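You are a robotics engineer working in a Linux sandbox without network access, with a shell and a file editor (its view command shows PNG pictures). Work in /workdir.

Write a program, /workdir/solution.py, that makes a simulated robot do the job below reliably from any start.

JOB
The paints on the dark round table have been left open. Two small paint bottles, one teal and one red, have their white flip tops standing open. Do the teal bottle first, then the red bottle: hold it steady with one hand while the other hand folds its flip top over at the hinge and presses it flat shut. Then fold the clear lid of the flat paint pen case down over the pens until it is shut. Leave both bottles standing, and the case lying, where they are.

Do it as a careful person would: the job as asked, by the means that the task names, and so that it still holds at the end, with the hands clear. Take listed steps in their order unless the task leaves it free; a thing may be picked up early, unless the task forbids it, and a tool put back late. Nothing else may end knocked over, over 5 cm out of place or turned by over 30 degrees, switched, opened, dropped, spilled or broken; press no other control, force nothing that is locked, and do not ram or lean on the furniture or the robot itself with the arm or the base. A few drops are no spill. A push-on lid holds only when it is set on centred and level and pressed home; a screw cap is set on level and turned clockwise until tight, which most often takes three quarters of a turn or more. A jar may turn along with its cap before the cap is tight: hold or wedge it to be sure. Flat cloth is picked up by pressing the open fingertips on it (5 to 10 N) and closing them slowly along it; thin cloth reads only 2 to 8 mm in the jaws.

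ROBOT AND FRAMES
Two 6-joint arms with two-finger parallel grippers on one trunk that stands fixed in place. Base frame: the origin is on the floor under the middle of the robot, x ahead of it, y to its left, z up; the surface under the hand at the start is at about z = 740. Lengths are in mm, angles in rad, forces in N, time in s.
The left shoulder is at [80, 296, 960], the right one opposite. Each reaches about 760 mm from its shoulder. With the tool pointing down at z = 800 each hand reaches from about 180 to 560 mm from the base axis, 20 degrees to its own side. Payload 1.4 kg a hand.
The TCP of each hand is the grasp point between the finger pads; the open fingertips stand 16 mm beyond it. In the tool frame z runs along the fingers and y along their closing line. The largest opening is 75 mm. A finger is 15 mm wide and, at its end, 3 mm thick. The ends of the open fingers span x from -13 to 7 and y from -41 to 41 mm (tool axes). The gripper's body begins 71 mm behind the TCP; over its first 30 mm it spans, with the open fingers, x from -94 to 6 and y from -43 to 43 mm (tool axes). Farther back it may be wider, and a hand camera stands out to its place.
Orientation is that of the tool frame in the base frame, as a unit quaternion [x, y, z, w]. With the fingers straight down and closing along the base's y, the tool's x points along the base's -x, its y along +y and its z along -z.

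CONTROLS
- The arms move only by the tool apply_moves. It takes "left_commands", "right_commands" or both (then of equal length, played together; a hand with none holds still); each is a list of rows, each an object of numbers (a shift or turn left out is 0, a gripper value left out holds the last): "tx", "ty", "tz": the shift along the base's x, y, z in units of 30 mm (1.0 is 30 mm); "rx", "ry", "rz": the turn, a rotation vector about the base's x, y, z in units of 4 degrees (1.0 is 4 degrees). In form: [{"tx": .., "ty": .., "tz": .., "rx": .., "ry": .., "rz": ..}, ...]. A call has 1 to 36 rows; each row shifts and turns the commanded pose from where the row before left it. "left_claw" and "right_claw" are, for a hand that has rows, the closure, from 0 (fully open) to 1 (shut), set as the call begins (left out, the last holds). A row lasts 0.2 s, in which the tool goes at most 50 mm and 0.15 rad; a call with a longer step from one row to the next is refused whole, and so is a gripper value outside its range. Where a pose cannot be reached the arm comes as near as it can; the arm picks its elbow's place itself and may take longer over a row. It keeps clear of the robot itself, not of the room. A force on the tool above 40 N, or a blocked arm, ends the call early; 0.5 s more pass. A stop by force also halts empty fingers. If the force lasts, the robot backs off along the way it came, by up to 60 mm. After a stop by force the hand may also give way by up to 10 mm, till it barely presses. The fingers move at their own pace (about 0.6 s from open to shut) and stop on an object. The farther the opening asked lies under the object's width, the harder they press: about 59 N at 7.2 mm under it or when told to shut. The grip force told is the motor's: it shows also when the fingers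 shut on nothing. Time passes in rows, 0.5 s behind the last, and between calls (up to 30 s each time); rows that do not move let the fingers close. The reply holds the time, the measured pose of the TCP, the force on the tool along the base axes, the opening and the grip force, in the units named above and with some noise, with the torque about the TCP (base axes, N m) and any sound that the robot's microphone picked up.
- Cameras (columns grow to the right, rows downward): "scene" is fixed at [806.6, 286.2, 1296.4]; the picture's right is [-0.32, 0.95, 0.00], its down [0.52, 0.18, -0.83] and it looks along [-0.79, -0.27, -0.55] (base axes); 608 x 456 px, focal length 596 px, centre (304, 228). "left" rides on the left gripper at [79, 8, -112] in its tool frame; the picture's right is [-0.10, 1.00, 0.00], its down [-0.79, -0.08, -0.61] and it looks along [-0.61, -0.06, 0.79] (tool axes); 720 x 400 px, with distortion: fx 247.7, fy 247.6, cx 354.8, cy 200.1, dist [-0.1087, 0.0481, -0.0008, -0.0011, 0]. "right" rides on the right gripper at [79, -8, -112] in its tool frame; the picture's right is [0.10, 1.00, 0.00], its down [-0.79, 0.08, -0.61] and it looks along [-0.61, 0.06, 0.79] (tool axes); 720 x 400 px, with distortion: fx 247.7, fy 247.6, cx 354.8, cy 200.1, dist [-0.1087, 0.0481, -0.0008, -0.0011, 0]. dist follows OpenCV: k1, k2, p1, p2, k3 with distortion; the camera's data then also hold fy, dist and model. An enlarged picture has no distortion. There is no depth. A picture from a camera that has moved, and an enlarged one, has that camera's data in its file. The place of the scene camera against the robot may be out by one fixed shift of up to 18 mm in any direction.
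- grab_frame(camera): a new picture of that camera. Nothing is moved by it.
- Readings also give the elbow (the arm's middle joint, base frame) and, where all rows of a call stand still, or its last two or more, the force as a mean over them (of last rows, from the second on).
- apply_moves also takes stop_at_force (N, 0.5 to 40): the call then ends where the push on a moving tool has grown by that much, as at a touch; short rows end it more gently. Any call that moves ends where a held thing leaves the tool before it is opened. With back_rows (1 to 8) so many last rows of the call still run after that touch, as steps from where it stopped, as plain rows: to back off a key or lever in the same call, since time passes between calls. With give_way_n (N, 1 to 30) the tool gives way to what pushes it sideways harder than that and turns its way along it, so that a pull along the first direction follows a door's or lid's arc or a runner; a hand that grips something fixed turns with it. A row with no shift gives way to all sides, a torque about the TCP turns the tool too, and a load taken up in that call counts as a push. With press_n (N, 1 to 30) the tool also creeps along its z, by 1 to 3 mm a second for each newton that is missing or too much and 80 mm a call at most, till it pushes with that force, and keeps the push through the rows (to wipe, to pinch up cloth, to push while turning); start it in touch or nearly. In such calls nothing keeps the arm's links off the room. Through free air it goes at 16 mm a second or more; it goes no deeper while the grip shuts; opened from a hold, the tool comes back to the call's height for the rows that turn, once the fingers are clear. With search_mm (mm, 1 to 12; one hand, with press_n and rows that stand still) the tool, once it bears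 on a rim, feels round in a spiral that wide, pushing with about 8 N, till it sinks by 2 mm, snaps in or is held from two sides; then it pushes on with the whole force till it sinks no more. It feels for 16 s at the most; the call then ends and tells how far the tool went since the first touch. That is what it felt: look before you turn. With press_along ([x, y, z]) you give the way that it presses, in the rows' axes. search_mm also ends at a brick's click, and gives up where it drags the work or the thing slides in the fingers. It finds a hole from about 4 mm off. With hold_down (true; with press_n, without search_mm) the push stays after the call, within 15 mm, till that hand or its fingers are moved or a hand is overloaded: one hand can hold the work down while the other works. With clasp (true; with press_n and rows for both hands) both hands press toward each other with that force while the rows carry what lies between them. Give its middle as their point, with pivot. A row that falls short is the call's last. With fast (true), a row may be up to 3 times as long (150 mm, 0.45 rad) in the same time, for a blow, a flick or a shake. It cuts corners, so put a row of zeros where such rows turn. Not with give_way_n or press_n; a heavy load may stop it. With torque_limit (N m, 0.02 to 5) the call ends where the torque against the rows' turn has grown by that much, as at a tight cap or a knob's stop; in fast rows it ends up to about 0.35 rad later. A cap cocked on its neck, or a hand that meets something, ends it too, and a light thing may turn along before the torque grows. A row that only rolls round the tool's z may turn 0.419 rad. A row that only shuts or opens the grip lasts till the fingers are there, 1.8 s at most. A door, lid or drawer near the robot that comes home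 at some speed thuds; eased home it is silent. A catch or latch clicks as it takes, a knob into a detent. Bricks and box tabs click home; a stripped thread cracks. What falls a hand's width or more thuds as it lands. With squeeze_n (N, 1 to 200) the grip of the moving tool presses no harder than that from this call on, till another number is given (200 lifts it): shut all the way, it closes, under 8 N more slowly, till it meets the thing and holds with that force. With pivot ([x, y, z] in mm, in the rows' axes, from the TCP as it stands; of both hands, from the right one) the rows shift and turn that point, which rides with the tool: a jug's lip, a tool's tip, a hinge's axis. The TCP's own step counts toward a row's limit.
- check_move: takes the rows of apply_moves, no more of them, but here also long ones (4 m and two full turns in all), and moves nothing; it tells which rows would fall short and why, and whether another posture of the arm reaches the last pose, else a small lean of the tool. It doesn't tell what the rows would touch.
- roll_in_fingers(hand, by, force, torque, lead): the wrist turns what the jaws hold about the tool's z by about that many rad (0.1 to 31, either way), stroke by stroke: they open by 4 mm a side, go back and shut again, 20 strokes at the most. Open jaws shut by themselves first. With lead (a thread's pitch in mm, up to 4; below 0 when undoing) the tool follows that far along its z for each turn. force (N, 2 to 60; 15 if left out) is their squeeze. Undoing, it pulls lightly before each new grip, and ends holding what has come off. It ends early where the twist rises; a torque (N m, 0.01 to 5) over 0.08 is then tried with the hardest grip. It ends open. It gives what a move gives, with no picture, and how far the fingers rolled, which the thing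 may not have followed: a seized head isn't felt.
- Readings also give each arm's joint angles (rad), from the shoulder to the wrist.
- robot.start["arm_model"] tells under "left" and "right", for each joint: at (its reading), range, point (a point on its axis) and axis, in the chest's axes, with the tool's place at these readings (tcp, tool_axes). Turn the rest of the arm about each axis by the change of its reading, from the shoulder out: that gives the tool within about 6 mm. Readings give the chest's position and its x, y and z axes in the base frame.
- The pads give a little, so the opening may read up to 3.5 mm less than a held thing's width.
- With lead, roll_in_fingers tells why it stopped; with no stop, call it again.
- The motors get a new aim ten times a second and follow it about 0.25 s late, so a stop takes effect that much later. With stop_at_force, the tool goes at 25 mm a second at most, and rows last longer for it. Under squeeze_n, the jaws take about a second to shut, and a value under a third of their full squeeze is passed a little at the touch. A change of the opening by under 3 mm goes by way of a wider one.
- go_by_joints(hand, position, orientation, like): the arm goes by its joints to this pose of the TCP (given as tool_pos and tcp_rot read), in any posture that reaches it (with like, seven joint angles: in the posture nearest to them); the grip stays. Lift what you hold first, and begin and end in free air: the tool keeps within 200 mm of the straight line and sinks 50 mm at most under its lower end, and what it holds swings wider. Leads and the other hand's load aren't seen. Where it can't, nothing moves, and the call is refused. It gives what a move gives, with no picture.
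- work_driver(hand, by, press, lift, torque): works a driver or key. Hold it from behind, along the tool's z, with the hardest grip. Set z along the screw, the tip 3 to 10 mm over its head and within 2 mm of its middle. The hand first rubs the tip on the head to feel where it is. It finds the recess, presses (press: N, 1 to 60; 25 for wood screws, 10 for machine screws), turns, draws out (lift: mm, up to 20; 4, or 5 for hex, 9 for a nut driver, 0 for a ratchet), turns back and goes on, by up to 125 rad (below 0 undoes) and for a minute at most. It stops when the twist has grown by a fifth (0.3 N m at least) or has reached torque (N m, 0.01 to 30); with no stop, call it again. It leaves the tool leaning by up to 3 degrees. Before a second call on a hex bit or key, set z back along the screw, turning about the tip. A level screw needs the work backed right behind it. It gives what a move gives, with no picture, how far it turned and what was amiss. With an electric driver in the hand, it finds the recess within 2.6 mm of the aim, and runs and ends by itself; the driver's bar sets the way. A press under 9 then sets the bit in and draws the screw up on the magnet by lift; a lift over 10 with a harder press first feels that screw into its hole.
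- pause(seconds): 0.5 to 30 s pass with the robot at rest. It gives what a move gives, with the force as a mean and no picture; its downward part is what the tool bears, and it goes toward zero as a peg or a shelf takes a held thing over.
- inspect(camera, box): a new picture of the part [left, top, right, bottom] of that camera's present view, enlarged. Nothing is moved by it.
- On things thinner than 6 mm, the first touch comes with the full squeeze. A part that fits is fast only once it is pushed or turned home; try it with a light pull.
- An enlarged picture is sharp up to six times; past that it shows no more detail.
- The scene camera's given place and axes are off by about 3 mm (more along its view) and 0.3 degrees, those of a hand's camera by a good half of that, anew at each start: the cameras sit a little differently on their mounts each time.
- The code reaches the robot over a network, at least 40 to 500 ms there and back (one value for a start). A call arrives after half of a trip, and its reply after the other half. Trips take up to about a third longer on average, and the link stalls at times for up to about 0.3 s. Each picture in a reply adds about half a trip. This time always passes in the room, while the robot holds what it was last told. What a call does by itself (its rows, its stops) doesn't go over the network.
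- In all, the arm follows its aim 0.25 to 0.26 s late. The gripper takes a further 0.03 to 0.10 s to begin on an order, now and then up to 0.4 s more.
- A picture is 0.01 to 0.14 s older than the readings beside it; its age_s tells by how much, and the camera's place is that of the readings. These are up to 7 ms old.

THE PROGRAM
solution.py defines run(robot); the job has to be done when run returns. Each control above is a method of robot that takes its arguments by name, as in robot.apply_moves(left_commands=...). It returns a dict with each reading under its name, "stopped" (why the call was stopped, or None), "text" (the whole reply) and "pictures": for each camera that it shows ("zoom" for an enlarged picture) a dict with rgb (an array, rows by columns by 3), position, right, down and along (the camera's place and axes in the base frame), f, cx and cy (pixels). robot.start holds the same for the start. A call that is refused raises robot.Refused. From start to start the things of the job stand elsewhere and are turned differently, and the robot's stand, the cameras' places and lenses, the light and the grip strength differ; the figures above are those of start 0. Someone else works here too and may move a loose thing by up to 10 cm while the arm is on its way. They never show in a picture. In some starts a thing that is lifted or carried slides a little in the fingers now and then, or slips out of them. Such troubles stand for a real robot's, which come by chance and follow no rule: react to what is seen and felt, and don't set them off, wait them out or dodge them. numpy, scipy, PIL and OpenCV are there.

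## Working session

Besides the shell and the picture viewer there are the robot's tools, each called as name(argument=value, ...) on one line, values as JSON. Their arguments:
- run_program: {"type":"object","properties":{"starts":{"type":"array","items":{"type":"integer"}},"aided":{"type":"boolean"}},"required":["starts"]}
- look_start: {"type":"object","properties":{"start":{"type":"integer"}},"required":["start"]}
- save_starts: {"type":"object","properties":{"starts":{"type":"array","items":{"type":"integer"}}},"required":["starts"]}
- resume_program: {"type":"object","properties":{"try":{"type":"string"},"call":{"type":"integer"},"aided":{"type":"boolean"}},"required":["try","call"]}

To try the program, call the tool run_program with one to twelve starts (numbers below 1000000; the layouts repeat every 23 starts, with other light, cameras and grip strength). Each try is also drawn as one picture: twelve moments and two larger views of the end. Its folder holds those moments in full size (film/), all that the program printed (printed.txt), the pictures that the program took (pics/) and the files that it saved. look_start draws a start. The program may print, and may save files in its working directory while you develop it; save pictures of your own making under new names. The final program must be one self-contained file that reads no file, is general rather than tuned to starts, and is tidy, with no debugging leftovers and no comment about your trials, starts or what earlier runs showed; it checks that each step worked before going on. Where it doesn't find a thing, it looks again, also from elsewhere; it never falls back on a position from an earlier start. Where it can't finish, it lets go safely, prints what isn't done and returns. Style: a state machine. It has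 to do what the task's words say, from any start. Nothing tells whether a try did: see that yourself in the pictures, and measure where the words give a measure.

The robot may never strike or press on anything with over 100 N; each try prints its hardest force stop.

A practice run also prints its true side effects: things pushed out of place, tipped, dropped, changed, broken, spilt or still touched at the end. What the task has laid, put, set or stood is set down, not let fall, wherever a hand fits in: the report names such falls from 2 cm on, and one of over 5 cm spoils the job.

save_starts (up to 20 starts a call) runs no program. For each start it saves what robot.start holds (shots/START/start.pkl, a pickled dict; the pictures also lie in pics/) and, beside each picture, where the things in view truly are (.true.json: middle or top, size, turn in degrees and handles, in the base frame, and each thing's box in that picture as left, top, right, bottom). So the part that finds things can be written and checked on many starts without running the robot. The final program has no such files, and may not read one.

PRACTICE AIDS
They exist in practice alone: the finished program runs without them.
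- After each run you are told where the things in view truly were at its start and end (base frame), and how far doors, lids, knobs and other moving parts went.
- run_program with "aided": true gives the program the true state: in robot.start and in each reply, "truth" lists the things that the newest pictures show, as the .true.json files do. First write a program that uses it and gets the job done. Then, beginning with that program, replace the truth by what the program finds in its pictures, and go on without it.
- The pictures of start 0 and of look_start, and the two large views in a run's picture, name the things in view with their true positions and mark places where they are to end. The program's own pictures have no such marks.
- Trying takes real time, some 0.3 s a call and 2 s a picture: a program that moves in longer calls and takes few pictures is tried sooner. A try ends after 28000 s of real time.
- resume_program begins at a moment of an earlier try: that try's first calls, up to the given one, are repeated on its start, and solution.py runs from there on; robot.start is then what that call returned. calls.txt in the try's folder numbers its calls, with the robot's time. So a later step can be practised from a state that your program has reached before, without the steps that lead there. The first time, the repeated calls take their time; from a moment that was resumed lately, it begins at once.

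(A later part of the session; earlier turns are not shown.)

run_program(starts=[0,20,12])

```text
start 0: the program ran to its end; ended at 197 s after 99 calls; force stops 0; side effects: none; picture: runs/010_start0/film.png
truly, at the start (base frame, mm): paint bottle middle [430.0, 150.0, 788.0], turned 180.0 degrees; paint bottle flip top middle [430.0, 130.0, 850.0], turned to 110.0 degrees (shut 0.0, open 150.0); paint bottle middle [321.0, 9.0, 789.0], turned -124.0 degrees; paint bottle flip top middle [338.0, -2.0, 850.0], turned to 110.0 degrees (shut 0.0, open 150.0); paint pen case lid middle [314.0, 46.0, 793.0], turned to 119.9 degrees (shut 0.0, open 170.0); paint pen middle [300.0, 139.0, 749.0], turned -172.0 degrees; paint pen middle [309.0, 80.0, 749.0], turned -172.0 degrees; paint pen middle [302.0, 127.0, 749.0], turned -172.0 degrees; paint pen middle [307.0, 92.0, 749.0], turned -172.0 degrees; paint pen middle [304.0, 116.0, 749.0], turned -172.0 degrees; paint pen middle [306.0, 104.0, 749.0], turned -172.0 degrees; alphabet pad middle [337.0, 361.0, 747.0], turned -127.0 degrees; paint pen case middle [305.0, 110.0, 747.0], turned -172.0 degrees; lettering booklet middle [297.0, 411.0, 752.0], turned -109.0 degrees; stencil pad middle [281.0, 452.0, 742.0], turned -167.0 degrees; paint palette middle [505.0, -79.0, 746.0], turned 180.0 degrees
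truly, at the end (base frame, mm): paint bottle middle [426.0, 149.0, 788.0], turned 180.0 degrees; paint bottle flip top middle [426.0, 150.0, 840.0], turned to -0.0 degrees (shut 0.0, open 150.0); paint bottle middle [321.0, 10.0, 788.0], turned -123.0 degrees; paint bottle flip top middle [321.0, 10.0, 840.0], turned to -0.0 degrees (shut 0.0, open 150.0); paint pen case lid middle [304.0, 111.0, 756.0], turned to -0.0 degrees (shut 0.0, open 170.0); lettering booklet middle [297.0, 411.0, 752.0], turned -109.0 degrees; alphabet pad middle [337.0, 361.0, 747.0], turned -127.0 degrees; stencil pad middle [281.0, 452.0, 742.0], turned -167.0 degrees; paint pen middle [300.0, 140.0, 749.0], turned -171.0 degrees; paint pen middle [302.0, 128.0, 749.0], turned -171.0 degrees; paint pen middle [303.0, 116.0, 749.0], turned -171.0 degrees; paint pen case middle [304.0, 110.0, 747.0], turned -171.0 degrees; paint pen middle [305.0, 104.0, 749.0], turned -171.0 degrees; paint pen middle [307.0, 93.0, 749.0], turned -171.0 degrees; paint pen middle [309.0, 81.0, 749.0], turned -171.0 degrees; black tape weaving middle [473.0, 448.0, 742.0], turned -85.0 degrees
truly, parts that move: paint bottle flip top turns from 0 (shut) to 150 (open) degrees: 110 at the start, 110 to 110 on the way, 110 at the end; paint bottle flip top turns from 0 (shut) to 150 (open) degrees: 110 at the start, 110 to 110 on the way, 110 at the end; paint pen case lid turns from 0 (shut) to 170 (open) degrees: 119.9 at the start, -0 to 119.9 on the way, -0 at the end; paint bottle flip top turns from 0 (shut) to 150 (open) degrees: -0 at the start, -0 to -0 on the way, -0 at the end; paint bottle flip top turns from 0 (shut) to 150 (open) degrees: 110 at the start, -0 to 110 on the way, -0 at the end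; paint bottle flip top turns from 0 (shut) to 150 (open) degrees: 110 at the start, -0 to 110 on the way, -0 at the end
5.9] lean[-2.8  0.2] yaw 99.0 lid 121.1 moved 15.6
    m024 measure left q0.92 e65 teal c[432.4 151.8 843.6] lean[-2.2 -1.3] yaw 89.9 lid 0.3 moved 11.7
    m025 measure left q0.39 e11 red c[329.5   9.5 835.2] lean[-1.7 -0.8] yaw 151.9 lid 5.8 moved 10.0
    m026 measure left q0.08 e-16 red c[254.4 138.9 836.7] lean[ 0.8 -2.7] yaw 146.7 lid 6.8 moved 1.9
    m027 measure left q0.10 e-11 red c[273.5 141.7 838. ] lean[ 1.6 -2.8] yaw 155.7 lid 6.9 moved 39.0
    m028 measure left q0.10 e-30 red c[437.5 -47.1 837.3] lean[1.2 1.6] yaw 152.7 lid -0.0 moved 7.4
  push left UP f165 tilt12 cost 28
AIM ['case'] real 397s 
  push left UP f165 tilt12 cost 23
FOLD ['case'] real 402s 
      l t165.6 at [383.7  12.7 870.1] lag [-1.7 -2.6  4.6] 0.6deg F[-5.6, 5.5, -1.0] gap 0.1 
      l t166.5 at [385.9  13.2 869.5] lag [-0.9 -5.1  6.4] 0.8deg F[-0.9, 0.2, 1.1] gap 0.1 
      l t167.4 at [383.   18.9 859.6] lag [-2.9 -1.9 -1.7] 0.6deg F[3.5, -3.6, 1.1] gap 0.1 
      l t169.0 at [388.3  13.7 844.8] lag [-1.2 -3.8  6.9] 0.6deg F[-3.2, 2.4, 0.3] gap 0.1 
      l t170.1 at [386.6  15.8 832.1] lag [-1.2 -3.7  2.7] 0.5deg F[3.6, -2.9, 1.6] gap 0.1 
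      l t171.6 at [381.8  35.7 829.1] lag [-2.9 -2.7 -4.3] 0.8deg F[5.2, -5.5, 0.5] gap 0.1 
      l t173.6 at [379.3  55.8 845.4] lag [-3.3 -3.3 -2.7] 0.8deg F[5.0, -5.1, -0.7] gap 0.1 
      l t175.2 at [376.7  80.5 845.6] lag [-2.4 -3.  -2.6] 0.8deg F[4.4, -3.7, -0.6] gap 0.1 
      l t177.6 at [353.1 109.4 834.7] lag [-2.9 -2.5 -2.2] 0.8deg F[3.2, -3.1, 0.6] gap 0.1 
      l t179.9 at [329.4 127.  812.2] lag [-3.9 -2.8 -2.1] 0.7deg F[2.9, -3.8, -2.4] gap 0.1 
      l t181.8 at [311.2 136.  793.3] lag [-2.   0.4  0.2] 0.8deg F[5.4, -1.8, -2.6] gap 0.1 
      l t183.3 at [312.9 130.9 783.6] lag [ 1.2 -2.4  5.8] 0.6deg F[1.0, 0.3, 2.2] gap 0.1 
      l t184.6 at [311.6 132.5 776.7] lag [ 1.4 -2.2  4.9] 0.6deg F[-0.3, -0.5, 1.8] gap 0.1 ['heard: click']
      l t185.9 at [311.5 132.3 773.4] lag [ 2.2 -3.   7.6] 0.7deg F[-0.1, 0.5, 3.6] gap 0.1 
      l t187.4 at [307.9 133.1 799.7] lag [-3.6  0.8 -3.7] 0.9deg F[-0.3, 0.0, -0.9] gap 0.1 
      l t191.3 at [287.8  77.2 950.3] lag [-0.5  3.2  2.4] 0.5deg F[-2.4, 4.3, -2.3] gap 0.1 
CHECK ['case'] real 456s 
    m029 read_lid left q0.05 e23 case c[313.9 112.2 757.5] lean[-2.9  0.1] yaw 99.5 lid 80.4 moved 1.8
RELEASE ['case'] real 458s 
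      l t197.0 at [ 250.   328.7 1003.1] lag [ 0.  -1.3  3.1] 0.6deg F[2.3, -2.2, 2.2] gap 0.1 
Both flip tops and the pen case are shut.
real time 469

start 20: the program ran to its end; ended at 285 s after 108 calls; force stops 0; side effects: none; picture: runs/010_start20/film.png
truly, at the start (base frame, mm): paint bottle middle [404.0, 197.0, 788.0], turned 11.0 degrees; paint bottle flip top middle [400.0, 217.0, 850.0], turned to 110.0 degrees (shut 0.0, open 150.0); paint bottle middle [362.0, -70.0, 788.0], turned 73.0 degrees; paint bottle flip top middle [343.0, -64.0, 850.0], turned to 110.0 degrees (shut 0.0, open 150.0); paint pen case lid middle [314.0, 46.0, 793.0], turned to 120.0 degrees (shut 0.0, open 170.0); stencil pad middle [281.0, 452.0, 742.0], turned -167.0 degrees; lettering booklet middle [297.0, 411.0, 752.0], turned -109.0 degrees; paint pen middle [309.0, 80.0, 749.0], turned -172.0 degrees; alphabet pad middle [337.0, 361.0, 747.0], turned -127.0 degrees; paint pen middle [307.0, 92.0, 749.0], turned -172.0 degrees; paint pen middle [306.0, 104.0, 749.0], turned -172.0 degrees; paint pen middle [304.0, 116.0, 749.0], turned -172.0 degrees; paint pen case middle [305.0, 110.0, 747.0], turned -172.0 degrees; paint pen middle [302.0, 127.0, 749.0], turned -172.0 degrees; paint pen middle [300.0, 139.0, 749.0], turned -172.0 degrees; paint palette middle [505.0, -79.0, 746.0], turned 180.0 degrees
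truly, at the end (base frame, mm): paint bottle middle [404.0, 198.0, 788.0], turned 8.0 degrees; paint bottle flip top middle [401.0, 218.0, 850.0], turned to 110.1 degrees (shut 0.0, open 150.0); paint bottle middle [362.0, -70.0, 788.0], turned 73.0 degrees; paint bottle flip top middle [343.0, -64.0, 850.0], turned to 110.0 degrees (shut 0.0, open 150.0); paint pen case lid middle [314.0, 46.0, 793.0], turned to 120.0 degrees (shut 0.0, open 170.0); lettering booklet middle [297.0, 411.0, 752.0], turned -109.0 degrees; alphabet pad middle [337.0, 361.0, 747.0], turned -127.0 degrees; stencil pad middle [281.0, 452.0, 742.0], turned -167.0 degrees; paint pen middle [300.0, 139.0, 749.0], turned -172.0 degrees; paint pen middle [302.0, 127.0, 749.0], turned -172.0 degrees; paint pen middle [304.0, 116.0, 749.0], turned -172.0 degrees; paint pen case middle [305.0, 110.0, 747.0], turned -172.0 degrees; paint pen middle [306.0, 104.0, 749.0], turned -172.0 degrees; paint pen middle [307.0, 92.0, 749.0], turned -172.0 degrees; paint pen middle [309.0, 80.0, 749.0], turned -172.0 degrees; black tape weaving middle [473.0, 448.0, 742.0], turned -85.0 degrees
truly, parts that move: paint bottle flip top turns from 0 (shut) to 150 (open) degrees: 110 at the start, 110 to 110 on the way, 110 at the end; paint bottle flip top turns from 0 (shut) to 150 (open) degrees: 110 at the start, 110 to 110 on the way, 110 at the end; paint pen case lid turns from 0 (shut) to 170 (open) degrees: 120 at the start, 120 to 120 on the way, 120 at the end; paint bottle flip top turns from 0 (shut) to 150 (open) degrees: 110 at the start, 110 to 110 on the way, 110 at the end; paint bottle flip top turns from 0 (shut) to 150 (open) degrees: 110 at the start, 110 to 110 on the way, 110 at the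 end; paint bottle flip top turns from 0 (shut) to 150 (open) degrees: 110 at the start, 110 to 110 on the way, 110 at the end; paint bottle flip top turns from 0 (shut) to 150 (open) degrees: 110 at the start, 110 to 110 on the way, 110 at the end; paint bottle flip top turns from 0 (shut) to 150 (open) degrees: 110 at the start, 110 to 110.1 on the way, 110.1 at the end
   l t231.1 at [ 252.5  330.2 1001. ] lag [2.5 0.2 1. ] 0.5deg F[2.4, -0.7, 1.9] gap 0.0 
      r t238.7 at [431.3 112.6 916.5] lag [ 1.  -0.9  3.2] 0.3deg F[-7.0, -3.5, -0.4] gap 63.9 
    m029 measure right q0.89 e76 teal c[402.1 206.1 831.1] lean[-3.1 -0.9] yaw -79.8 lid 109.9 moved 20.1
  hold right DN f-66 tilt60 h60 cost 29
REACH ['teal'] real 580s 
  hold right DN f-72 tilt60 h60 cost 24
GRIP ['teal'] real 582s 
      r t242.8 at [423.1 129.9 900.1] lag [ 1.2  1.1 -4.1] 0.5deg F[10.6, 6.4, 0.4] gap 63.9 
      r t245.6 at [414.6 165.1 826. ] lag [ 0.  -0.3  5.1] 0.3deg F[-4.1, -3.6, 1.8] gap 63.9 
      r t246.6 at [415.2 165.9 815.3] lag [-0.6 -0.8  3.7] 0.3deg F[-5.1, -4.5, 1.7] gap 63.9 
    m030 track right q0.59 e27 teal c[399.8 209.3 836.1] lean[-2.9 -1.1] yaw -80.4 lid 110.5 moved 6.3
      r t249.2 at [403.6 207.7 800.3] lag [ 0.4 -0.2  4.8] 0.2deg F[-9.0, -8.9, 1.9] gap 63.9 
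    m031 track right q0.61 e20 teal c[398.7 211.2 838.1] lean[-2.6 -1.4] yaw -80.9 lid 107.4 moved 3.0
      r t252.5 at [406.4 210.3 804.5] lag [3.  2.5 6.6] 0.8deg F[5.6, 5.6, -0.2] gap 32.6 
    m032 track right q0.44 e-6 teal c[404.2 211.5 838.7] lean[-2.7 -1. ] yaw -81.9 lid 109.4 moved 5.5
AIM ['teal'] real 612s 
      l t258.0 at [390.1 257.6 901.1] lag [ 0.1 -0.   1.4] 0.7deg F[-2.4, -0.7, 0.9] gap 0.0 
    m033 measure left q0.80 e55 teal c[402.6 201.8 838. ] lean[-2.6 -1.8] yaw -79.6 lid 109.7 moved 10.9
  push left DN f-161 tilt46 cost 50
AIM ['teal'] real 628s 
      l t264.4 at [385.1 249.7 898.6] lag [-0.9 -1.6  2.3] 0.6deg F[-2.7, -0.5, 0.3] gap 0.0 
    m034 measure left q0.90 e31 teal c[402.4 198.1 837.6] lean[-1.7 -2.6] yaw -82.6 lid 110.2 moved 3.2
  push left UP f-75 tilt24 cost 80
AIM ['teal'] real 655s 
  push left UP f-75 tilt24 cost 80
RECOVER ['teal'] real 655s TROUBLE the hands found no way to the teal bottle's flip top
      l t271.5 at [250.6 328.6 998.7] lag [ 0.6 -1.4 -1.3] 0.8deg F[0.6, 1.1, -1.2] gap 0.0 
      r t273.5 at [405.7 210.5 804.1] lag [2.3 2.7 6.2] 0.8deg F[0.7, 0.3, 0.5] gap 63.8 
      r t277.5 at [421.9 129.1 901.7] lag [ -0.5   1.3 -11.6] 1.5deg F[0.4, -1.1, -1.3] gap 63.8 
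      r t278.5 at [422.3 130.2 913.1] lag [ 0.4  1.1 -5. ] 0.3deg F[-2.6, -1.1, -2.2] gap 63.8 
      r t284.9 at [ 253.5 -327.4  999.8] lag [ 3.5  2.6 -0.2] 0.6deg F[1.7, -0.1, 1.4] gap 0.0 
Not done: the teal bottle's flip top, the red bottle's flip top, the pen case's lid not shut; the hands found no way to the teal bottle's flip top.
real time 701

start 12: the program ran to its end; ended at 261 s after 127 calls; force stops 0; side effects: none; picture: runs/010_start12/film.png
truly, at the start (base frame, mm): paint bottle middle [418.0, 149.0, 788.0], turned 87.0 degrees; paint bottle flip top middle [398.0, 150.0, 850.0], turned to 110.0 degrees (shut 0.0, open 150.0); paint bottle middle [368.0, -43.0, 788.0], turned 106.0 degrees; paint bottle flip top middle [349.0, -49.0, 850.0], turned to 110.0 degrees (shut 0.0, open 150.0); paint pen case lid middle [314.0, -4.0, 793.0], turned to 120.0 degrees (shut 0.0, open 170.0); alphabet pad middle [337.0, 311.0, 747.0], turned -127.0 degrees; paint pen middle [309.0, 30.0, 749.0], turned -172.0 degrees; paint pen middle [307.0, 42.0, 749.0], turned -172.0 degrees; paint pen middle [300.0, 89.0, 749.0], turned -172.0 degrees; paint pen middle [306.0, 54.0, 749.0], turned -172.0 degrees; paint pen middle [302.0, 77.0, 749.0], turned -172.0 degrees; paint pen middle [304.0, 66.0, 749.0], turned -172.0 degrees; lettering booklet middle [297.0, 361.0, 752.0], turned -109.0 degrees; paint pen case middle [305.0, 60.0, 747.0], turned -172.0 degrees; stencil pad middle [281.0, 402.0, 742.0], turned -167.0 degrees; black tape weaving middle [473.0, 398.0, 742.0], turned -85.0 degrees
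truly, at the end (base frame, mm): paint bottle middle [419.0, 148.0, 788.0], turned 86.0 degrees; paint bottle flip top middle [420.0, 147.0, 840.0], turned to -0.0 degrees (shut 0.0, open 150.0); paint bottle middle [367.0, -43.0, 788.0], turned 106.0 degrees; paint bottle flip top middle [367.0, -43.0, 840.0], turned to -0.0 degrees (shut 0.0, open 150.0); paint pen case lid middle [304.0, 61.0, 756.0], turned to -0.0 degrees (shut 0.0, open 170.0); lettering booklet middle [297.0, 361.0, 752.0], turned -109.0 degrees; alphabet pad middle [337.0, 311.0, 747.0], turned -127.0 degrees; stencil pad middle [281.0, 402.0, 742.0], turned -167.0 degrees; black tape weaving middle [473.0, 398.0, 742.0], turned -85.0 degrees; paint pen middle [300.0, 90.0, 749.0], turned -172.0 degrees; paint pen middle [302.0, 78.0, 749.0], turned -172.0 degrees; paint pen middle [304.0, 66.0, 749.0], turned -172.0 degrees; paint pen case middle [305.0, 60.0, 747.0], turned -172.0 degrees; paint pen middle [305.0, 54.0, 749.0], turned -172.0 degrees; paint pen middle [307.0, 42.0, 749.0], turned -172.0 degrees; paint pen middle [309.0, 30.0, 749.0], turned -172.0 degrees
truly, parts that move: paint bottle flip top turns from 0 (shut) to 150 (open) degrees: 110 at the start, 110 to 110 on the way, 110 at the end; paint bottle flip top turns from 0 (shut) to 150 (open) degrees: 110 at the start, 110 to 110 on the way, 110 at the end; paint pen case lid turns from 0 (shut) to 170 (open) degrees: 120 at the start, -0 to 120 on the way, -0 at the end; paint bottle flip top turns from 0 (shut) to 150 (open) degrees: 110 at the start, 110 to 110 on the way, 110 at the end; paint bottle flip top turns from 0 (shut) to 150 (open) degrees: 110 at the start, 110 to 110 on the way, 110 at the end; paint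 bottle flip top turns from 0 (shut) to 150 (open) degrees: 110 at the start, 110 to 110 on the way, 110 at the end; paint bottle flip top turns from 0 (shut) to 150 (open) degrees: 110 at the start, 110 to 110 on the way, 110 at the end; paint bottle flip top turns from 0 (shut) to 150 (open) degrees: 110 at the start, -0 to 110 on the way, -0 at the end
deg F[0.7, 1.8, -1.4] gap 63.4 
    m036 measure right q0.92 e54 red c[365.  -35.  840.6] lean[-7.6  0.4] yaw 17.3 lid -0.1 moved 6.8
      r t207.5 at [ 252.3 -329.2  999.1] lag [ 2.3  0.8 -0.9] 0.3deg F[2.7, 0.6, 1.0] gap 0.0 
AIM ['case'] real 526s 
      l t218.4 at [292.2  70.3 949.8] lag [ 0.6  0.6 -0.2] 1.0deg F[-2.3, 3.5, -0.8] gap 0.0 
    m037 measure left q0.92 e73 case c[300.9  65.8 754.7] lean[ 0.8 -0.2] yaw 99.6 lid 120.6 moved 10.1
    m038 measure left q0.18 e-17 teal c[430.7 137.6 827.5] lean[-0.2  0.3] yaw 1.8 lid -1.1 moved 16.3
    m039 measure left q0.28 e-26 teal c[430.5 132.7 827.7] lean[-1. -1.] yaw 4.2 lid 99.3 moved 11.8
    m040 measure left q0.55 e28 red c[365.8 -36.  835.3] lean[ 0.  -0.1] yaw 15.7 lid -0.3 moved 8.3
  push left DN f90 tilt0 cost 19
AIM ['case'] real 558s 
  push left DN f90 tilt0 cost 12
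FOLD ['case'] real 565s 
      l t232.5 at [322.5 -37.5 867.8] lag [3.1 2.4 5.3] 0.9deg F[-4.7, 7.9, -0.3] gap 0.0 
      l t233.4 at [320.9 -41.  864.7] lag [4.  0.8 7.8] 1.1deg F[-0.5, 1.5, 1.1] gap 0.0 
      l t234.3 at [319.9 -39.4 860.8] lag [3.8 0.8 6.3] 0.8deg F[0.9, 0.1, 1.1] gap 0.0 
      l t236.2 at [319.6 -40.6 831. ] lag [ 3.9 -0.6  6.9] 0.9deg F[0.0, -0.3, 1.2] gap 0.0 
      l t237.9 at [312.  -16.7 819.2] lag [-0.2  1.5 -4.4] 0.7deg F[3.4, -4.1, 0.1] gap 0.0 
      l t239.8 at [3.141e+02 1.000e-01 8.390e+02] lag [ 1.4 -1.3 -4. ] 0.2deg F[-0.5, -1.9, -1.3] gap 0.0 
      l t241.7 at [308.9  27.8 841.1] lag [ 1.7 -0.1 -3.7] 0.6deg F[2.7, -4.5, 0.7] gap 0.0 
      l t243.8 at [302.8  57.6 831.3] lag [ 1.4 -0.6 -3.3] 0.6deg F[4.6, -6.9, -1.3] gap 0.0 
      l t245.9 at [299.3  81.3 809.8] lag [ 1.5  0.8 -3.6] 0.6deg F[2.2, -3.0, -0.5] gap 0.0 
      l t247.6 at [297.8  86.1 796.3] lag [ 2.  -2.   2.6] 0.6deg F[-0.1, -0.9, 1.2] gap 0.0 
      l t249.1 at [298.8  90.4 778.1] lag [ 3.8 -1.4  3.6] 0.6deg F[-2.0, 0.9, 2.0] gap 0.0 ['heard: click']
      l t250.4 at [298.5  90.3 774. ] lag [ 4.4 -1.2  5.5] 0.6deg F[1.0, -0.5, 2.6] gap 0.0 
      l t251.9 at [298.4  92.4 800.6] lag [-0.1  2.1 -3.4] 0.7deg F[0.8, -0.1, -1.6] gap 0.0 
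      l t255.2 at [295.9  72.5 951.3] lag [3.7 2.2 1.5] 0.5deg F[-2.4, 2.4, -0.8] gap 0.0 
CHECK ['case'] real 620s 
    m041 read_lid left q0.77 e28 case c[299.   65.6 755.9] lean[0.8 0.1] yaw 99.5 lid -1.5 moved 2.2
RELEASE ['case'] real 622s 
      l t260.6 at [ 255.2  332.1 1002.2] lag [5.2 2.1 2.2] 0.8deg F[1.9, -0.9, 1.1] gap 0.0 
Both flip tops and the pen case are shut.
real time 634
```

```bash
cd /workdir; ls; wc -l src/*.py dev/*.py; ls runs
```

```text
build.sh
camerr.py
dev
lay.py
m1.png
m2.png
mont.py
o.png
o2.png
pics
runs
shots
solution.py
src
start0
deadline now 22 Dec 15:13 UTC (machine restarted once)
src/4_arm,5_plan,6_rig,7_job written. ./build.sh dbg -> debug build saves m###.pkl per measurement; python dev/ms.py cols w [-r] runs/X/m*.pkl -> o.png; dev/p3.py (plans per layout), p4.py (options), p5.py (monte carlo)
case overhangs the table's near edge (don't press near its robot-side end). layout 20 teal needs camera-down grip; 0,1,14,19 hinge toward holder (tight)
    97 src/1_base.py
   102 src/2_things.py
   326 src/3_vision.py
   109 src/4_arm.py
   137 src/5_plan.py
    96 src/6_rig.py
   301 src/7_job.py
    28 dev/bot2.py
    35 dev/cal.py
    54 dev/dbg.py
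   104 dev/kin.py
    63 dev/lib0.py
    32 dev/load.py
     9 dev/ms.py
    14 dev/p1.py
    10 dev/p2.py
    22 dev/p3.py
    19 dev/p4.py
    21 dev/p5.py
    92 dev/plan.py
    11 dev/sheet.py
    20 dev/show1.py
    15 dev/t1.py
    54 dev/t2.py
    19 dev/t3.py
    13 dev/t4.py
    18 dev/v1.py
     9 dev/v2.py
    18 dev/v3.py
   219 dev/vis.py
  2067 total
003_start0
004_start22
005_start22
006_start22
007_start22
008_start22
009_start22
010_start0
010_start12
010_start20
```

```bash
cd /workdir; cat src/1_base.py src/2_things.py
```

```text
"""Shut the flip tops of the teal and the red paint bottle, then the lid of the pen case.

Each thing is found by its colours, and its pose is then measured by fitting its outline in an enlarged picture.
A hand always aims by its own camera, so the errors of its readings cancel.  Lengths are in mm, angles in rad.
"""
import math
from collections import namedtuple
from contextlib import suppress
from enum import Enum, auto

import cv2
import numpy as np
from scipy.spatial.transform import Rotation

TABLE = 740.0
SKY = TABLE + 130  # nothing on the table stands higher
WORK_AREA = (420, 0), (220, 360)  # the middle and the half sides of the part of the table that the hands can work on
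UP = np.array([0.0, 0.0, 1.0])
SIDES = ("left", "right")
OTHER = {"left": "right", "right": "left"}

Pose = namedtuple("Pose", "pos rot")


class Setback(Exception):
    """A step did not go as it should."""


# ---------------------------------------------------------------- geometry

def unit(v):
    v = np.asarray(v, float)
    return v / np.maximum(np.linalg.norm(v, axis=-1, keepdims=True), 1e-9)


def dot(a, b):
    return np.sum(a * b, -1)


def rotate(rot, v):
    return (rot @ v[..., None])[..., 0]


def heading(angle):
    return np.array([math.cos(angle), math.sin(angle), 0.0])


def turn(vector):
    return Rotation.from_rotvec(vector).as_matrix()


def turn_between(start, end):
    return Rotation.from_matrix(end @ start.T).as_rotvec()


def leaning(axis):
    """The turn that takes the vertical to a nearly upright axis."""
    return turn(np.cross(UP, axis))


def shifted(pose, shift):
    return Pose(pose.pos + shift, pose.rot)


def stacked(poses):
    return Pose(np.array([pose.pos for pose in poses]), np.array([pose.rot for pose in poses]))


def ramp(x, low, high):
    return np.clip((x - low) / (high - low), 0, 1)


def rings(profile, count=24):
    """Corners of a turned shape, from pairs of radius and height."""
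    angles = np.linspace(0, 2 * np.pi, count, endpoint=False)
    return np.array([(r * math.cos(a), r * math.sin(a), z) for r, z in profile for a in angles])


def box(low, high):
    return np.array([(x, y, z) for x in (low[0], high[0]) for y in (low[1], high[1]) for z in (low[2], high[2])], float)


def table_grid(centre, half, step):
    x, y = np.meshgrid(np.arange(-half[0], half[0] + 1e-6, step), np.arange(-half[1], half[1] + 1e-6, step))
    return np.c_[x.ravel() + centre[0], y.ravel() + centre[1], np.full(x.size, TABLE)]


def solid_distance(points, corners, is_round=False):
    """Signed distance to the box, or the upright cylinder, that the corners span."""
    low, high = corners.min(0), corners.max(0)
    offset, half = np.abs(points - (low + high) / 2), (high - low) / 2
    if is_round:
        offset, half = np.stack([np.hypot(offset[..., 0], offset[..., 1]), offset[..., 2]], -1), half[1:]
    out = offset - half
    return np.linalg.norm(np.maximum(out, 0), axis=-1) + np.minimum(out.max(-1), 0)


# ---------------------------------------------------------------- the things

class Thing:
    """A thing with a hinged lid.  Its frame stands on the table; x runs from the hinge over the shut lid."""

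    PARTS = {}  # the corners of each convex part, in the frame of the thing or of its lid
    BASE, ROUND = (), ()  # the parts that do not swing with the lid, and those that are turned shapes
    HINGE, CENTRE, OPEN = None, None, 0.0
    LID_SPOTS, SPACING = None, 1.0  # where the lid shows its colour, and the step between outline points
    VIEW = None  # where the centre lies in the tool frame of the hand that aims at the lid
    STROKE = []  # the fingertip's way from the hinge: ahead, up, and its share of the offset along the hinge
    OFFSETS, MARGIN = (0,), 0.0  # the offsets to choose from, and the gap at which the tip comes down behind the lid

    def __init__(self, name, foot, rot, lid=None):
        self.name, self.foot, self.rot = name, np.array(foot, float), rot
        self.lid = self.OPEN if lid is None else lid

    def but(self, foot=None, rot=None, lid=None):
        return type(self)(self.name, self.foot if foot is None else foot, self.rot if rot is None else rot,
                          self.lid if lid is None else lid)

    @property
    def centre(self):
        return self.foot + self.rot @ self.CENTRE

    @property
    def pivot(self):
        return self.foot + self.rot @ self.HINGE

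    @property
    def lean(self):
        return leaning(self.rot[:, 2])

    def frame(self, part):
        if part in self.BASE:
            return Pose(self.foot, self.rot)
        return Pose(self.pivot, self.rot @ turn([0, -self.lid, 0]))

    def place(self, part, local):
        origin, rot = self.frame(part)
        return local @ rot.T + origin

    def corners(self):
        return np.vstack([self.place(part, local) for part, local in self.PARTS.items()])

    def nudged(self, change):
        """Shifted, turned about its centre and with its lid moved, by seven numbers."""
        rot = turn(change[3:6]) @ self.rot
        return self.but(self.centre + change[:3] - rot @ self.CENTRE, rot, self.lid + change[6])

    def upright(self, lean, about):
        """Stood on the table, once the lean of the view has been taken out about a point."""
        centre = about + lean.T @ (self.centre - about)
        return self.but([centre[0], centre[1], TABLE], self.lean.T @ self.rot)

    def distance(self, points, parts=None):
        out = []
        for part in parts or self.PARTS:
            origin, rot = self.frame(part)
            out.append(solid_distance((points - origin) @ rot, self.PARTS[part], part in self.ROUND))
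        return np.min(out, 0)

    def colour(self, part):
        raise NotImplementedError

    def plain(self, part, local, parts):
        """Which outline points have the part's own colour behind them."""
        return np.ones(len(local), bool)


class Bottle(Thing):
    PARTS = {"body": rings([(14.7, 0), (16.1, 2.5), (16.1, 72), (12.5, 78.3), (11, 81.5)]),
             "cap": rings([(13.45, 81.5), (13.45, 96.5), (12.95, 97)]),
             "lid": rings([(12.85, -0.4), (13.35, 0.1), (13.35, 4.05), (12.85, 4.55)]) + [13.55, 0, 0],
             "tab": box((25, -5.9, 2.3), (30.3, 5.9, 3.6))}
    BASE, ROUND = ("body", "cap"), ("body", "cap", "lid")
    HINGE, CENTRE, OPEN = np.array([-13.4, 0, 98]), np.array([0, 0, 97.0]), math.radians(110)
    LID_SPOTS, SPACING = rings([(4, 2), (9, 2)], 8) + [13.5, 0, 0], 1.5
    VIEW, STROKE, MARGIN = np.array([25.0, 0, 75]), [(-8, 14.5, 0), (4, 14.5, 0), (15, 7, 0)], 6.0

    def colour(self, part):
        return self.name if part == "body" else "white"

    def plain(self, part, local, parts):
        off_label = (local[:, 2] > 62) | (local[:, 2] < 4) | ((local[:, 0] < 2) & ("lid" in parts))
        return off_label | (part != "body")


class Case(Thing):
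    PARTS = {"tray": box((-42.5, -85, 0), (42.5, 85, 15)),
             "lid": box((0, -85, -0.5), (85, 85, 1.0)),
             "tab": box((84, -15, -0.5), (89, 15, 1.0))}
    BASE = ("tray",)
    HINGE, CENTRE, OPEN = np.array([-42.5, 0, 16]), np.array([0, 0, 15.0]), math.radians(120)
    LID_SPOTS, SPACING = np.array([(x, y, 0) for x in (20, 45, 75) for y in (-70, -35, 0, 35, 70)], float), 4.0
    VIEW, OFFSETS, MARGIN = np.array([0.0, 0, 195]), (0, -35, 35, -60, 60), 9.0
    STROKE = [(-42, 59, 1), (-20, 67, 1), (4, 69, 1), (36, 59, 0.7), (58, 38, 0.35), (67, 18, 0), (68, 5, 0)]

    def colour(self, part):
        return "clear"
```

```bash
cd /workdir; cat src/3_vision.py
```

```text
# ---------------------------------------------------------------- vision

TRUSTED, SHUT = 0.42, math.radians(7)  # the least quality of a fit, and the most that a shut lid is measured at


class Camera:
    def __init__(self, data, bodies):
        self.bodies = bodies
        self.position = np.array(data["position"], float)
        self.rot = Rotation.from_matrix(np.array([data["right"], data["down"], data["along"]], float).T).as_matrix()
        self.focal = np.array([data["f"], data.get("fy") or data["f"]], float)
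        self.centre = np.array([data["cx"], data["cy"]], float)
        self.dist = data.get("dist")
        self.size = np.array(np.shape(data["rgb"])[1::-1])

    def project(self, points):
        local = (points - self.position) @ self.rot
        xy = local[..., :2] / np.maximum(local[..., 2:], 1.0)
        if self.dist is not None:
            r2 = np.minimum(np.sum(xy * xy, -1, keepdims=True), 4.0)
            xy = xy * (1 + self.dist[0] * r2 + self.dist[1] * r2 * r2)
        return xy * self.focal + self.centre - 0.5

    def scale(self, point):
        """Pixels per mm at a point."""
        return self.focal[0] / max((point - self.position) @ self.rot[:, 2], 40.0)

    def inside(self, pixels, margin=2):
        return np.all((pixels >= margin) & (pixels < self.size - margin), -1)

    def shows(self, points):
        """Which points are in view and not behind one of the robot's arms."""
        shown, rays = self.inside(self.project(points), 4), points - self.position
        for body in self.bodies:
            centres = body.centres - self.position
            reach = unit(rays) @ centres.T
            between = (reach > 25) & (reach < np.linalg.norm(rays, axis=1)[:, None])
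            shown &= ~np.any(between & (dot(centres, centres) - reach ** 2 < body.radii ** 2), 1)
        return shown

    def box_round(self, points):
        """The part of the view, of the picture's own shape, that holds the points."""
        pixels = np.clip(self.project(points), 0, self.size)
        size = self.size * np.clip(np.max(np.ptp(pixels, axis=0) / self.size), 1 / 6, 1)
        corner = np.clip((pixels.min(0) + pixels.max(0) - size) / 2, 0, self.size - size)
        return [int(value) for value in np.r_[corner, corner + size]]


class Picture(Camera):
    """A picture as tones: log brightness, log of red over green, log of blue over green."""

    def __init__(self, data, bodies=()):
        super().__init__(data, bodies)
        smooth = cv2.GaussianBlur(np.asarray(data["rgb"], np.float32), (0, 0), 0.8)
        red, green, blue = np.log(smooth + 12).transpose(2, 0, 1)
        self.tone = np.dstack([(red + green + blue) / 3, red - green, blue - green])

    def sample(self, image, pixels):
        flat = np.clip(pixels.reshape(-1, 2), 0, self.size - 1.001)
        x, y = flat.astype(int).T
        fx, fy = (flat - np.floor(flat)).T.reshape((2, -1) + (1,) * (image.ndim - 2))
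        value = ((image[y, x] * (1 - fx) + image[y, x + 1] * fx) * (1 - fy)
                 + (image[y + 1, x] * (1 - fx) + image[y + 1, x + 1] * fx) * fy)
        return value.reshape(pixels.shape[:-1] + image.shape[2:])

    def share(self, image, points):
        """The mean of an image over points in the room; a point out of view counts as 0."""
        pixels = self.project(points)
        return (self.sample(image, pixels) * self.inside(pixels)).mean(-1)


def likeness(colour, tone):
    """How well (0 to 1) tones match a named colour."""
    light, warm, cool = np.moveaxis(tone, -1, 0)
    if colour == "red":
        return ramp(warm - np.maximum(-cool, 0), 0.3, 0.65)
    if colour == "teal":
        return ramp(-warm, 0.25, 0.55) * ramp(cool, -0.25, -0.05)
    if colour == "yellow":
        return ramp(-cool - np.maximum(warm, 0), 0.2, 0.5)
    if colour == "blue":
        return ramp(cool - warm, 0.08, 0.25)
    if colour == "clear":
        return ramp(np.hypot(warm + 0.04, cool - 0.02), 0.3, 0.18) * ramp(light, 3.9, 4.3)
    return ramp(np.hypot(warm - 0.03, cool + 0.04), 0.3, 0.17) * ramp(light, 4.0, 4.4)


def bottle_candidates(picture, name, feet):
    """Scores for a bottle of this colour standing at each of the feet, and the bottles."""
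    toward = unit((picture.position - feet) * [1, 1, 0])[:, None]
    aside = np.cross(UP, toward)
    paint, white = likeness(name, picture.tone), likeness("white", picture.tone)

    def share(image, spots):
        a, b, z = np.array(spots, float).T[:, None, :, None]
        return picture.share(image, feet[:, None] + a * toward + b * aside + z * UP)

    def band(*heights):
        return [(16 * math.cos(a), 16 * math.sin(a), z) for a in (-0.9, -0.3, 0.3, 0.9) for z in heights]

    low, high = share(paint, band(5, 11)), share(paint, band(64, 70))
    label = share(np.maximum(paint, 0.8 * white), band(22, 36, 50))
    cap = share(white, [(9, 0, 97), (-9, 0, 97), (0, 9, 97), (0, -9, 97), (13, 4, 88), (13, -4, 88)])
    around = share(paint, [(0, b, z) for b in (-20, 20) for z in (10, 40, 70)] + [(21, 5, 0), (21, -5, 0)])
    scores = (0.25 + 0.75 * low) * high * (0.25 + 0.75 * label) * cap * (1 - 0.8 * around)
    return scores, lambda i: Bottle(name, feet[i], np.eye(3))


def case_candidates(picture, name, feet):
    """Scores for the case, by the stripes of its pens, with the yellow pen over each of the feet."""
    yellow, red, blue = (likeness(colour, picture.tone) for colour in ("yellow", "red", "blue"))
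    scores, turns = np.zeros(len(feet)), np.zeros(len(feet))
    seeds = np.nonzero(picture.share(yellow, feet[:, None] + 11 * UP) > 0.3)[0]
    length = np.linspace(-64, 64, 9)
    for angle in np.radians(np.arange(0, 360, 4)):
        def share(image, across, along):
            spots = np.array([(x, y, 11) for x in across for y in along]) @ turn(angle * UP).T
            return picture.share(image, feet[seeds, None] + spots)

        score = (share(yellow, [0], length) * (0.1 + 0.9 * share(red, [35.5], length))
                 * (0.1 + 0.9 * share(blue, [-12, 24], length)) * (1 - share(yellow, [-12, 12], length))
                 * (1 - 0.5 * share(yellow, [0], [-76, 76])))
        better = score > scores[seeds]
        scores[seeds[better]], turns[seeds[better]] = score[better], angle
    return scores, lambda i: Case(name, feet[i] + 6 * heading(turns[i]), turn(turns[i] * UP))


def candidates(picture, name, centre, half, step, count=1):
    """The likeliest places of a thing in a part of the table, best first, as pairs of score and thing."""
    feet = table_grid(centre, half, step)
    scores, make = (case_candidates if name == "case" else bottle_candidates)(picture, name, feet)
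    found = []
    while len(found) < count and scores.max() > 0.03:
        best = scores.argmax()
        found.append((float(scores[best]), make(best)))
        scores = scores * (np.linalg.norm(feet - feet[best], axis=1) > 45)
    return found


def outward(edges):
    return unit(edges[:, ::-1] * [1, -1])


def silhouette(picture, thing, part, spacing):
    """Points along the silhouette of a convex part (in its own frame), their normals in the picture, and its hull."""
    local = thing.PARTS[part]
    pixels = picture.project(thing.place(part, local))
    order = cv2.convexHull(pixels.astype(np.float32), returnPoints=False)[:, 0]
    ring = np.r_[order, order[0]]
    edges = np.diff(pixels[ring], axis=0)
    run = np.r_[0, np.cumsum(np.linalg.norm(edges, axis=1))]
    at = np.arange(spacing / 2, run[-1], max(spacing, run[-1] / 300))
    i = np.searchsorted(run, at) - 1
    t = ((at - run[i]) / (run[i + 1] - run[i]))[:, None]
    return local[ring[i]] * (1 - t) + local[ring[i + 1]] * t, outward(edges[i]), pixels[order]


def depth_in(hull, pixels):
    """How far pixels lie inside a convex hull."""
    normals = outward(np.roll(hull, -1, 0) - hull)
    return np.min(np.sum(hull * normals, 1) - pixels @ normals.T, -1)


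def outline(picture, thing, parts):
    """The pieces of the parts' silhouettes that show in the picture: part, points and normals."""
    scale = picture.scale(thing.centre)
    shapes = {part: silhouette(picture, thing, part, thing.SPACING * scale) for part in parts}
    for part, (local, normals, _) in shapes.items():
        points = thing.place(part, local)
        pixels, keep = picture.project(points), picture.shows(points) & thing.plain(part, local, parts)
        for other in parts:
            if other not in (part, "body"):
                keep &= depth_in(shapes[other][2], pixels) < -0.5 * thing.SPACING * scale
        if keep.any():
            yield part, local[keep], normals[keep]


def edge_strength(picture, pixels, normals, offsets, colour, scale):
    """Strength (0 to 1) of a step from the colour to something else, at offsets along each normal."""
    line = pixels[:, None] + normals[:, None] * offsets[:, None]
    out = max(1.5, 0.4 * scale) * normals[:, None]
    across = out[..., ::-1] * [1, -1]
    inner, outer = (np.mean([picture.sample(picture.tone, line + s * out + t * across) for t in (-1, 0, 1)], 0)
                    for s in (-1, 1))
    step = np.linalg.norm((inner - outer) * [1, 1.5, 1.5], axis=-1)
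    match = likeness(colour, picture.sample(picture.tone, line - 2 * out))
    beyond = likeness(colour, picture.sample(picture.tone, line + 3 * out))
    return step / (step + 0.2) * match * (1 - {"white": 0.1, "clear": 0.4}.get(colour, 1.0) * beyond)


Edges = namedtuple("Edges", "part local normals targets weights")


def find_edges(picture, thing, parts, reach):
    """For each outline point, the best edge of the picture within `reach` mm."""
    scale = picture.scale(thing.centre)
    offsets = np.linspace(-reach, reach, 25) * scale
    found = []
    for part, local, normals in outline(picture, thing, parts):
        pixels = picture.project(thing.place(part, local))
        profile = edge_strength(picture, pixels, normals, offsets, thing.colour(part), scale)
        best = np.argmax(profile * (1 - 0.4 * (offsets / offsets[-1]) ** 2), 1)
        strength = profile[np.arange(len(best)), best]
        near = np.abs(offsets - offsets[best][:, None]) <= max(0.6 * scale, 2.0, reach * scale / 11)
        peak = np.maximum(profile - 0.75 * strength[:, None], 0) * near + 1e-9
        shift = (peak * offsets).sum(1) / peak.sum(1)
        found.append(Edges(part, local, normals, pixels + normals * shift[:, None], ramp(strength, 0.15, 0.45)))
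    return found


def misses(picture, thing, edges):
    """How far (pixels) the outline lies from the edges."""
    return np.concatenate([np.sum((picture.project(thing.place(e.part, e.local)) - e.targets) * e.normals, 1)
                           for e in edges])


def fit_outline(picture, thing, parts, reaches, axis=UP, axis_spread=0.06):
    """Draw the thing's pose and lid angle onto the picture's edges, seeking them ever nearer."""
    lid, steps = thing.lid, np.array([0.1] * 3 + [0.002] * 4)

    def doubts(guess):
        return np.r_[(guess.rot[:2, 2] - axis[:2]) / axis_spread, (guess.foot[2] - TABLE) / 12, (guess.lid - lid) / 0.06]

    for reach in np.array(reaches) * thing.SPACING:
        edges = find_edges(picture, thing, parts, reach)
        if not edges:
            break
        scale, weights = picture.scale(thing.centre), np.concatenate([e.weights for e in edges])
        miss, doubt = misses(picture, thing, edges) / scale, doubts(thing)
        trials = [thing.nudged(step) for step in np.diag(steps)]
        miss_rate = np.array([misses(picture, t, edges) / scale - miss for t in trials]).T / steps
        doubt_rate = np.array([doubts(t) - doubt for t in trials]).T / steps
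        damping = doubt_rate.T @ doubt_rate + np.diag([1e-3] * 3 + [10] * 4)
        change, spread = np.zeros(7), max(0.25, reach / 4)
        for _ in range(5):
            trust = weights / (1 + ((miss + miss_rate @ change) / spread) ** 2) / (2.5 * spread) ** 2
            change = -np.linalg.solve(miss_rate.T @ (miss_rate * trust[:, None]) + damping,
                                      miss_rate.T @ (trust * miss) + doubt_rate.T @ doubt)
        thing = thing.nudged(change)
    return thing


def backing(picture, thing, parts, slack):
    """For each outline point of these parts, how surely (0 to 1) an edge lies within `slack`."""
    scale, strengths = picture.scale(thing.centre), [np.full(4, 0.3)]
    offsets = np.linspace(-slack, slack, 7) * thing.SPACING * scale
    for part, local, normals in outline(picture, thing, thing.PARTS):
        if part in parts:
            pixels = picture.project(thing.place(part, local))
            profile = edge_strength(picture, pixels, normals, offsets, thing.colour(part), scale)
            strengths.append(ramp(profile.max(1), 0.1, 0.45))
    return np.concatenate(strengths)


def lid_backing(picture, thing, slack=1.0):
    spots = thing.place("lid", thing.LID_SPOTS)
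    colour = likeness(thing.colour("lid"), picture.sample(picture.tone, picture.project(spots)))
    filled = np.where(picture.shows(spots), colour, 0.6).mean()
    return backing(picture, thing, ("lid", "tab"), slack) * (0.3 + 0.7 * filled)


Fit = namedtuple("Fit", "thing quality evidence")


def judge(picture, thing):
    """The quality (0 to 1) tells whether base and lid are really there; the evidence ranks rival fits.

    Seen from its front, a lid ajar has nearly the outline of a shut one, so it has to fit clearly better.
    """
    base, lid = backing(picture, thing, thing.BASE, 0.3), lid_backing(picture, thing, 0.3)
    return Fit(thing, min(base.mean(), lid.mean()), np.sum(np.r_[base, lid] - 0.5) + 8 * (thing.lid < SHUT))


def best_fit(picture, options, reaches, axis=UP, axis_spread=0.06):
    fits = [judge(picture, fit_outline(picture, option, option.PARTS, reaches, axis, axis_spread)) for option in options]
    return max(fits, key=lambda fit: fit.evidence)


def likeliest(picture, options, count):
    """Of a run of guesses at the lid, those that the picture backs better than their neighbours."""
    scores = np.array([np.sum(lid_backing(picture, option) - 0.5) for option in options])
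    peaks = np.nonzero((scores >= np.roll(scores, 1)) & (scores >= np.roll(scores, -1)))[0]
    return [options[i] for i in sorted(peaks, key=lambda i: -scores[i])[:count]]


def with_lids(thing):
    return [thing.but(lid=angle) for angle in np.radians(np.arange(0, 151, 3))]


def measure(picture, guess):
    """Fit a thing of which only the place is roughly known."""
    found = candidates(picture, guess.name, guess.foot, (40, 40), 2.0)
    if not found:
        return Fit(guess, 0.0, 0.0)
    thing = fit_outline(picture, found[0][1], guess.BASE, (3.3, 2.6, 2, 1.4, 1))
    if isinstance(thing, Case):
        options = likeliest(picture, with_lids(thing), 3)
    elif guess.lid < guess.OPEN - 0.3:
        thing = thing.but(rot=thing.lean @ guess.lean.T @ guess.rot, lid=guess.lid)
        options = [thing] + likeliest(picture, with_lids(thing), 2)
    else:
        options = likeliest(picture, [thing.but(rot=thing.rot @ turn(a * UP)) for a in np.radians(np.arange(0, 360, 5))], 3)
    return best_fit(picture, options, (2.6, 2, 1.4, 1, 0.8, 0.8))


def track(picture, last):
    """Fit a thing that was measured a moment ago from nearby."""
    fit = best_fit(picture, [last], (6, 4, 3, 2, 1.4, 1, 0.8), last.rot[:, 2], 0.02)
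    return fit if fit.quality > 0.7 else max(fit, measure(picture, last), key=lambda fit: fit.evidence)


def read_lid(picture, last):
    """Fit a thing whose lid should now be shut, but may stand at any angle."""
    shut = track(picture, last.but(lid=0.0))
    options = [thing.but(lid=angle) for thing in (last, shut.thing) for angle in np.radians([20, 40, 60, 80, 100, 120])]
    ajar = best_fit(picture, options, (4, 3, 2, 1.4, 1, 0.8), last.rot[:, 2], 0.02)
    return max(shut, ajar, key=lambda fit: fit.evidence)


def clutter_map(picture):
    """1 where the picture is clearly lighter than the dark table top, else 0."""
    pixels = picture.project(table_grid(*WORK_AREA, 10))
    table = np.percentile(picture.sample(picture.tone, pixels[picture.inside(pixels)])[:, 0], 35)
    return ramp(picture.tone[..., 0] - table, 0.35, 0.7)
```

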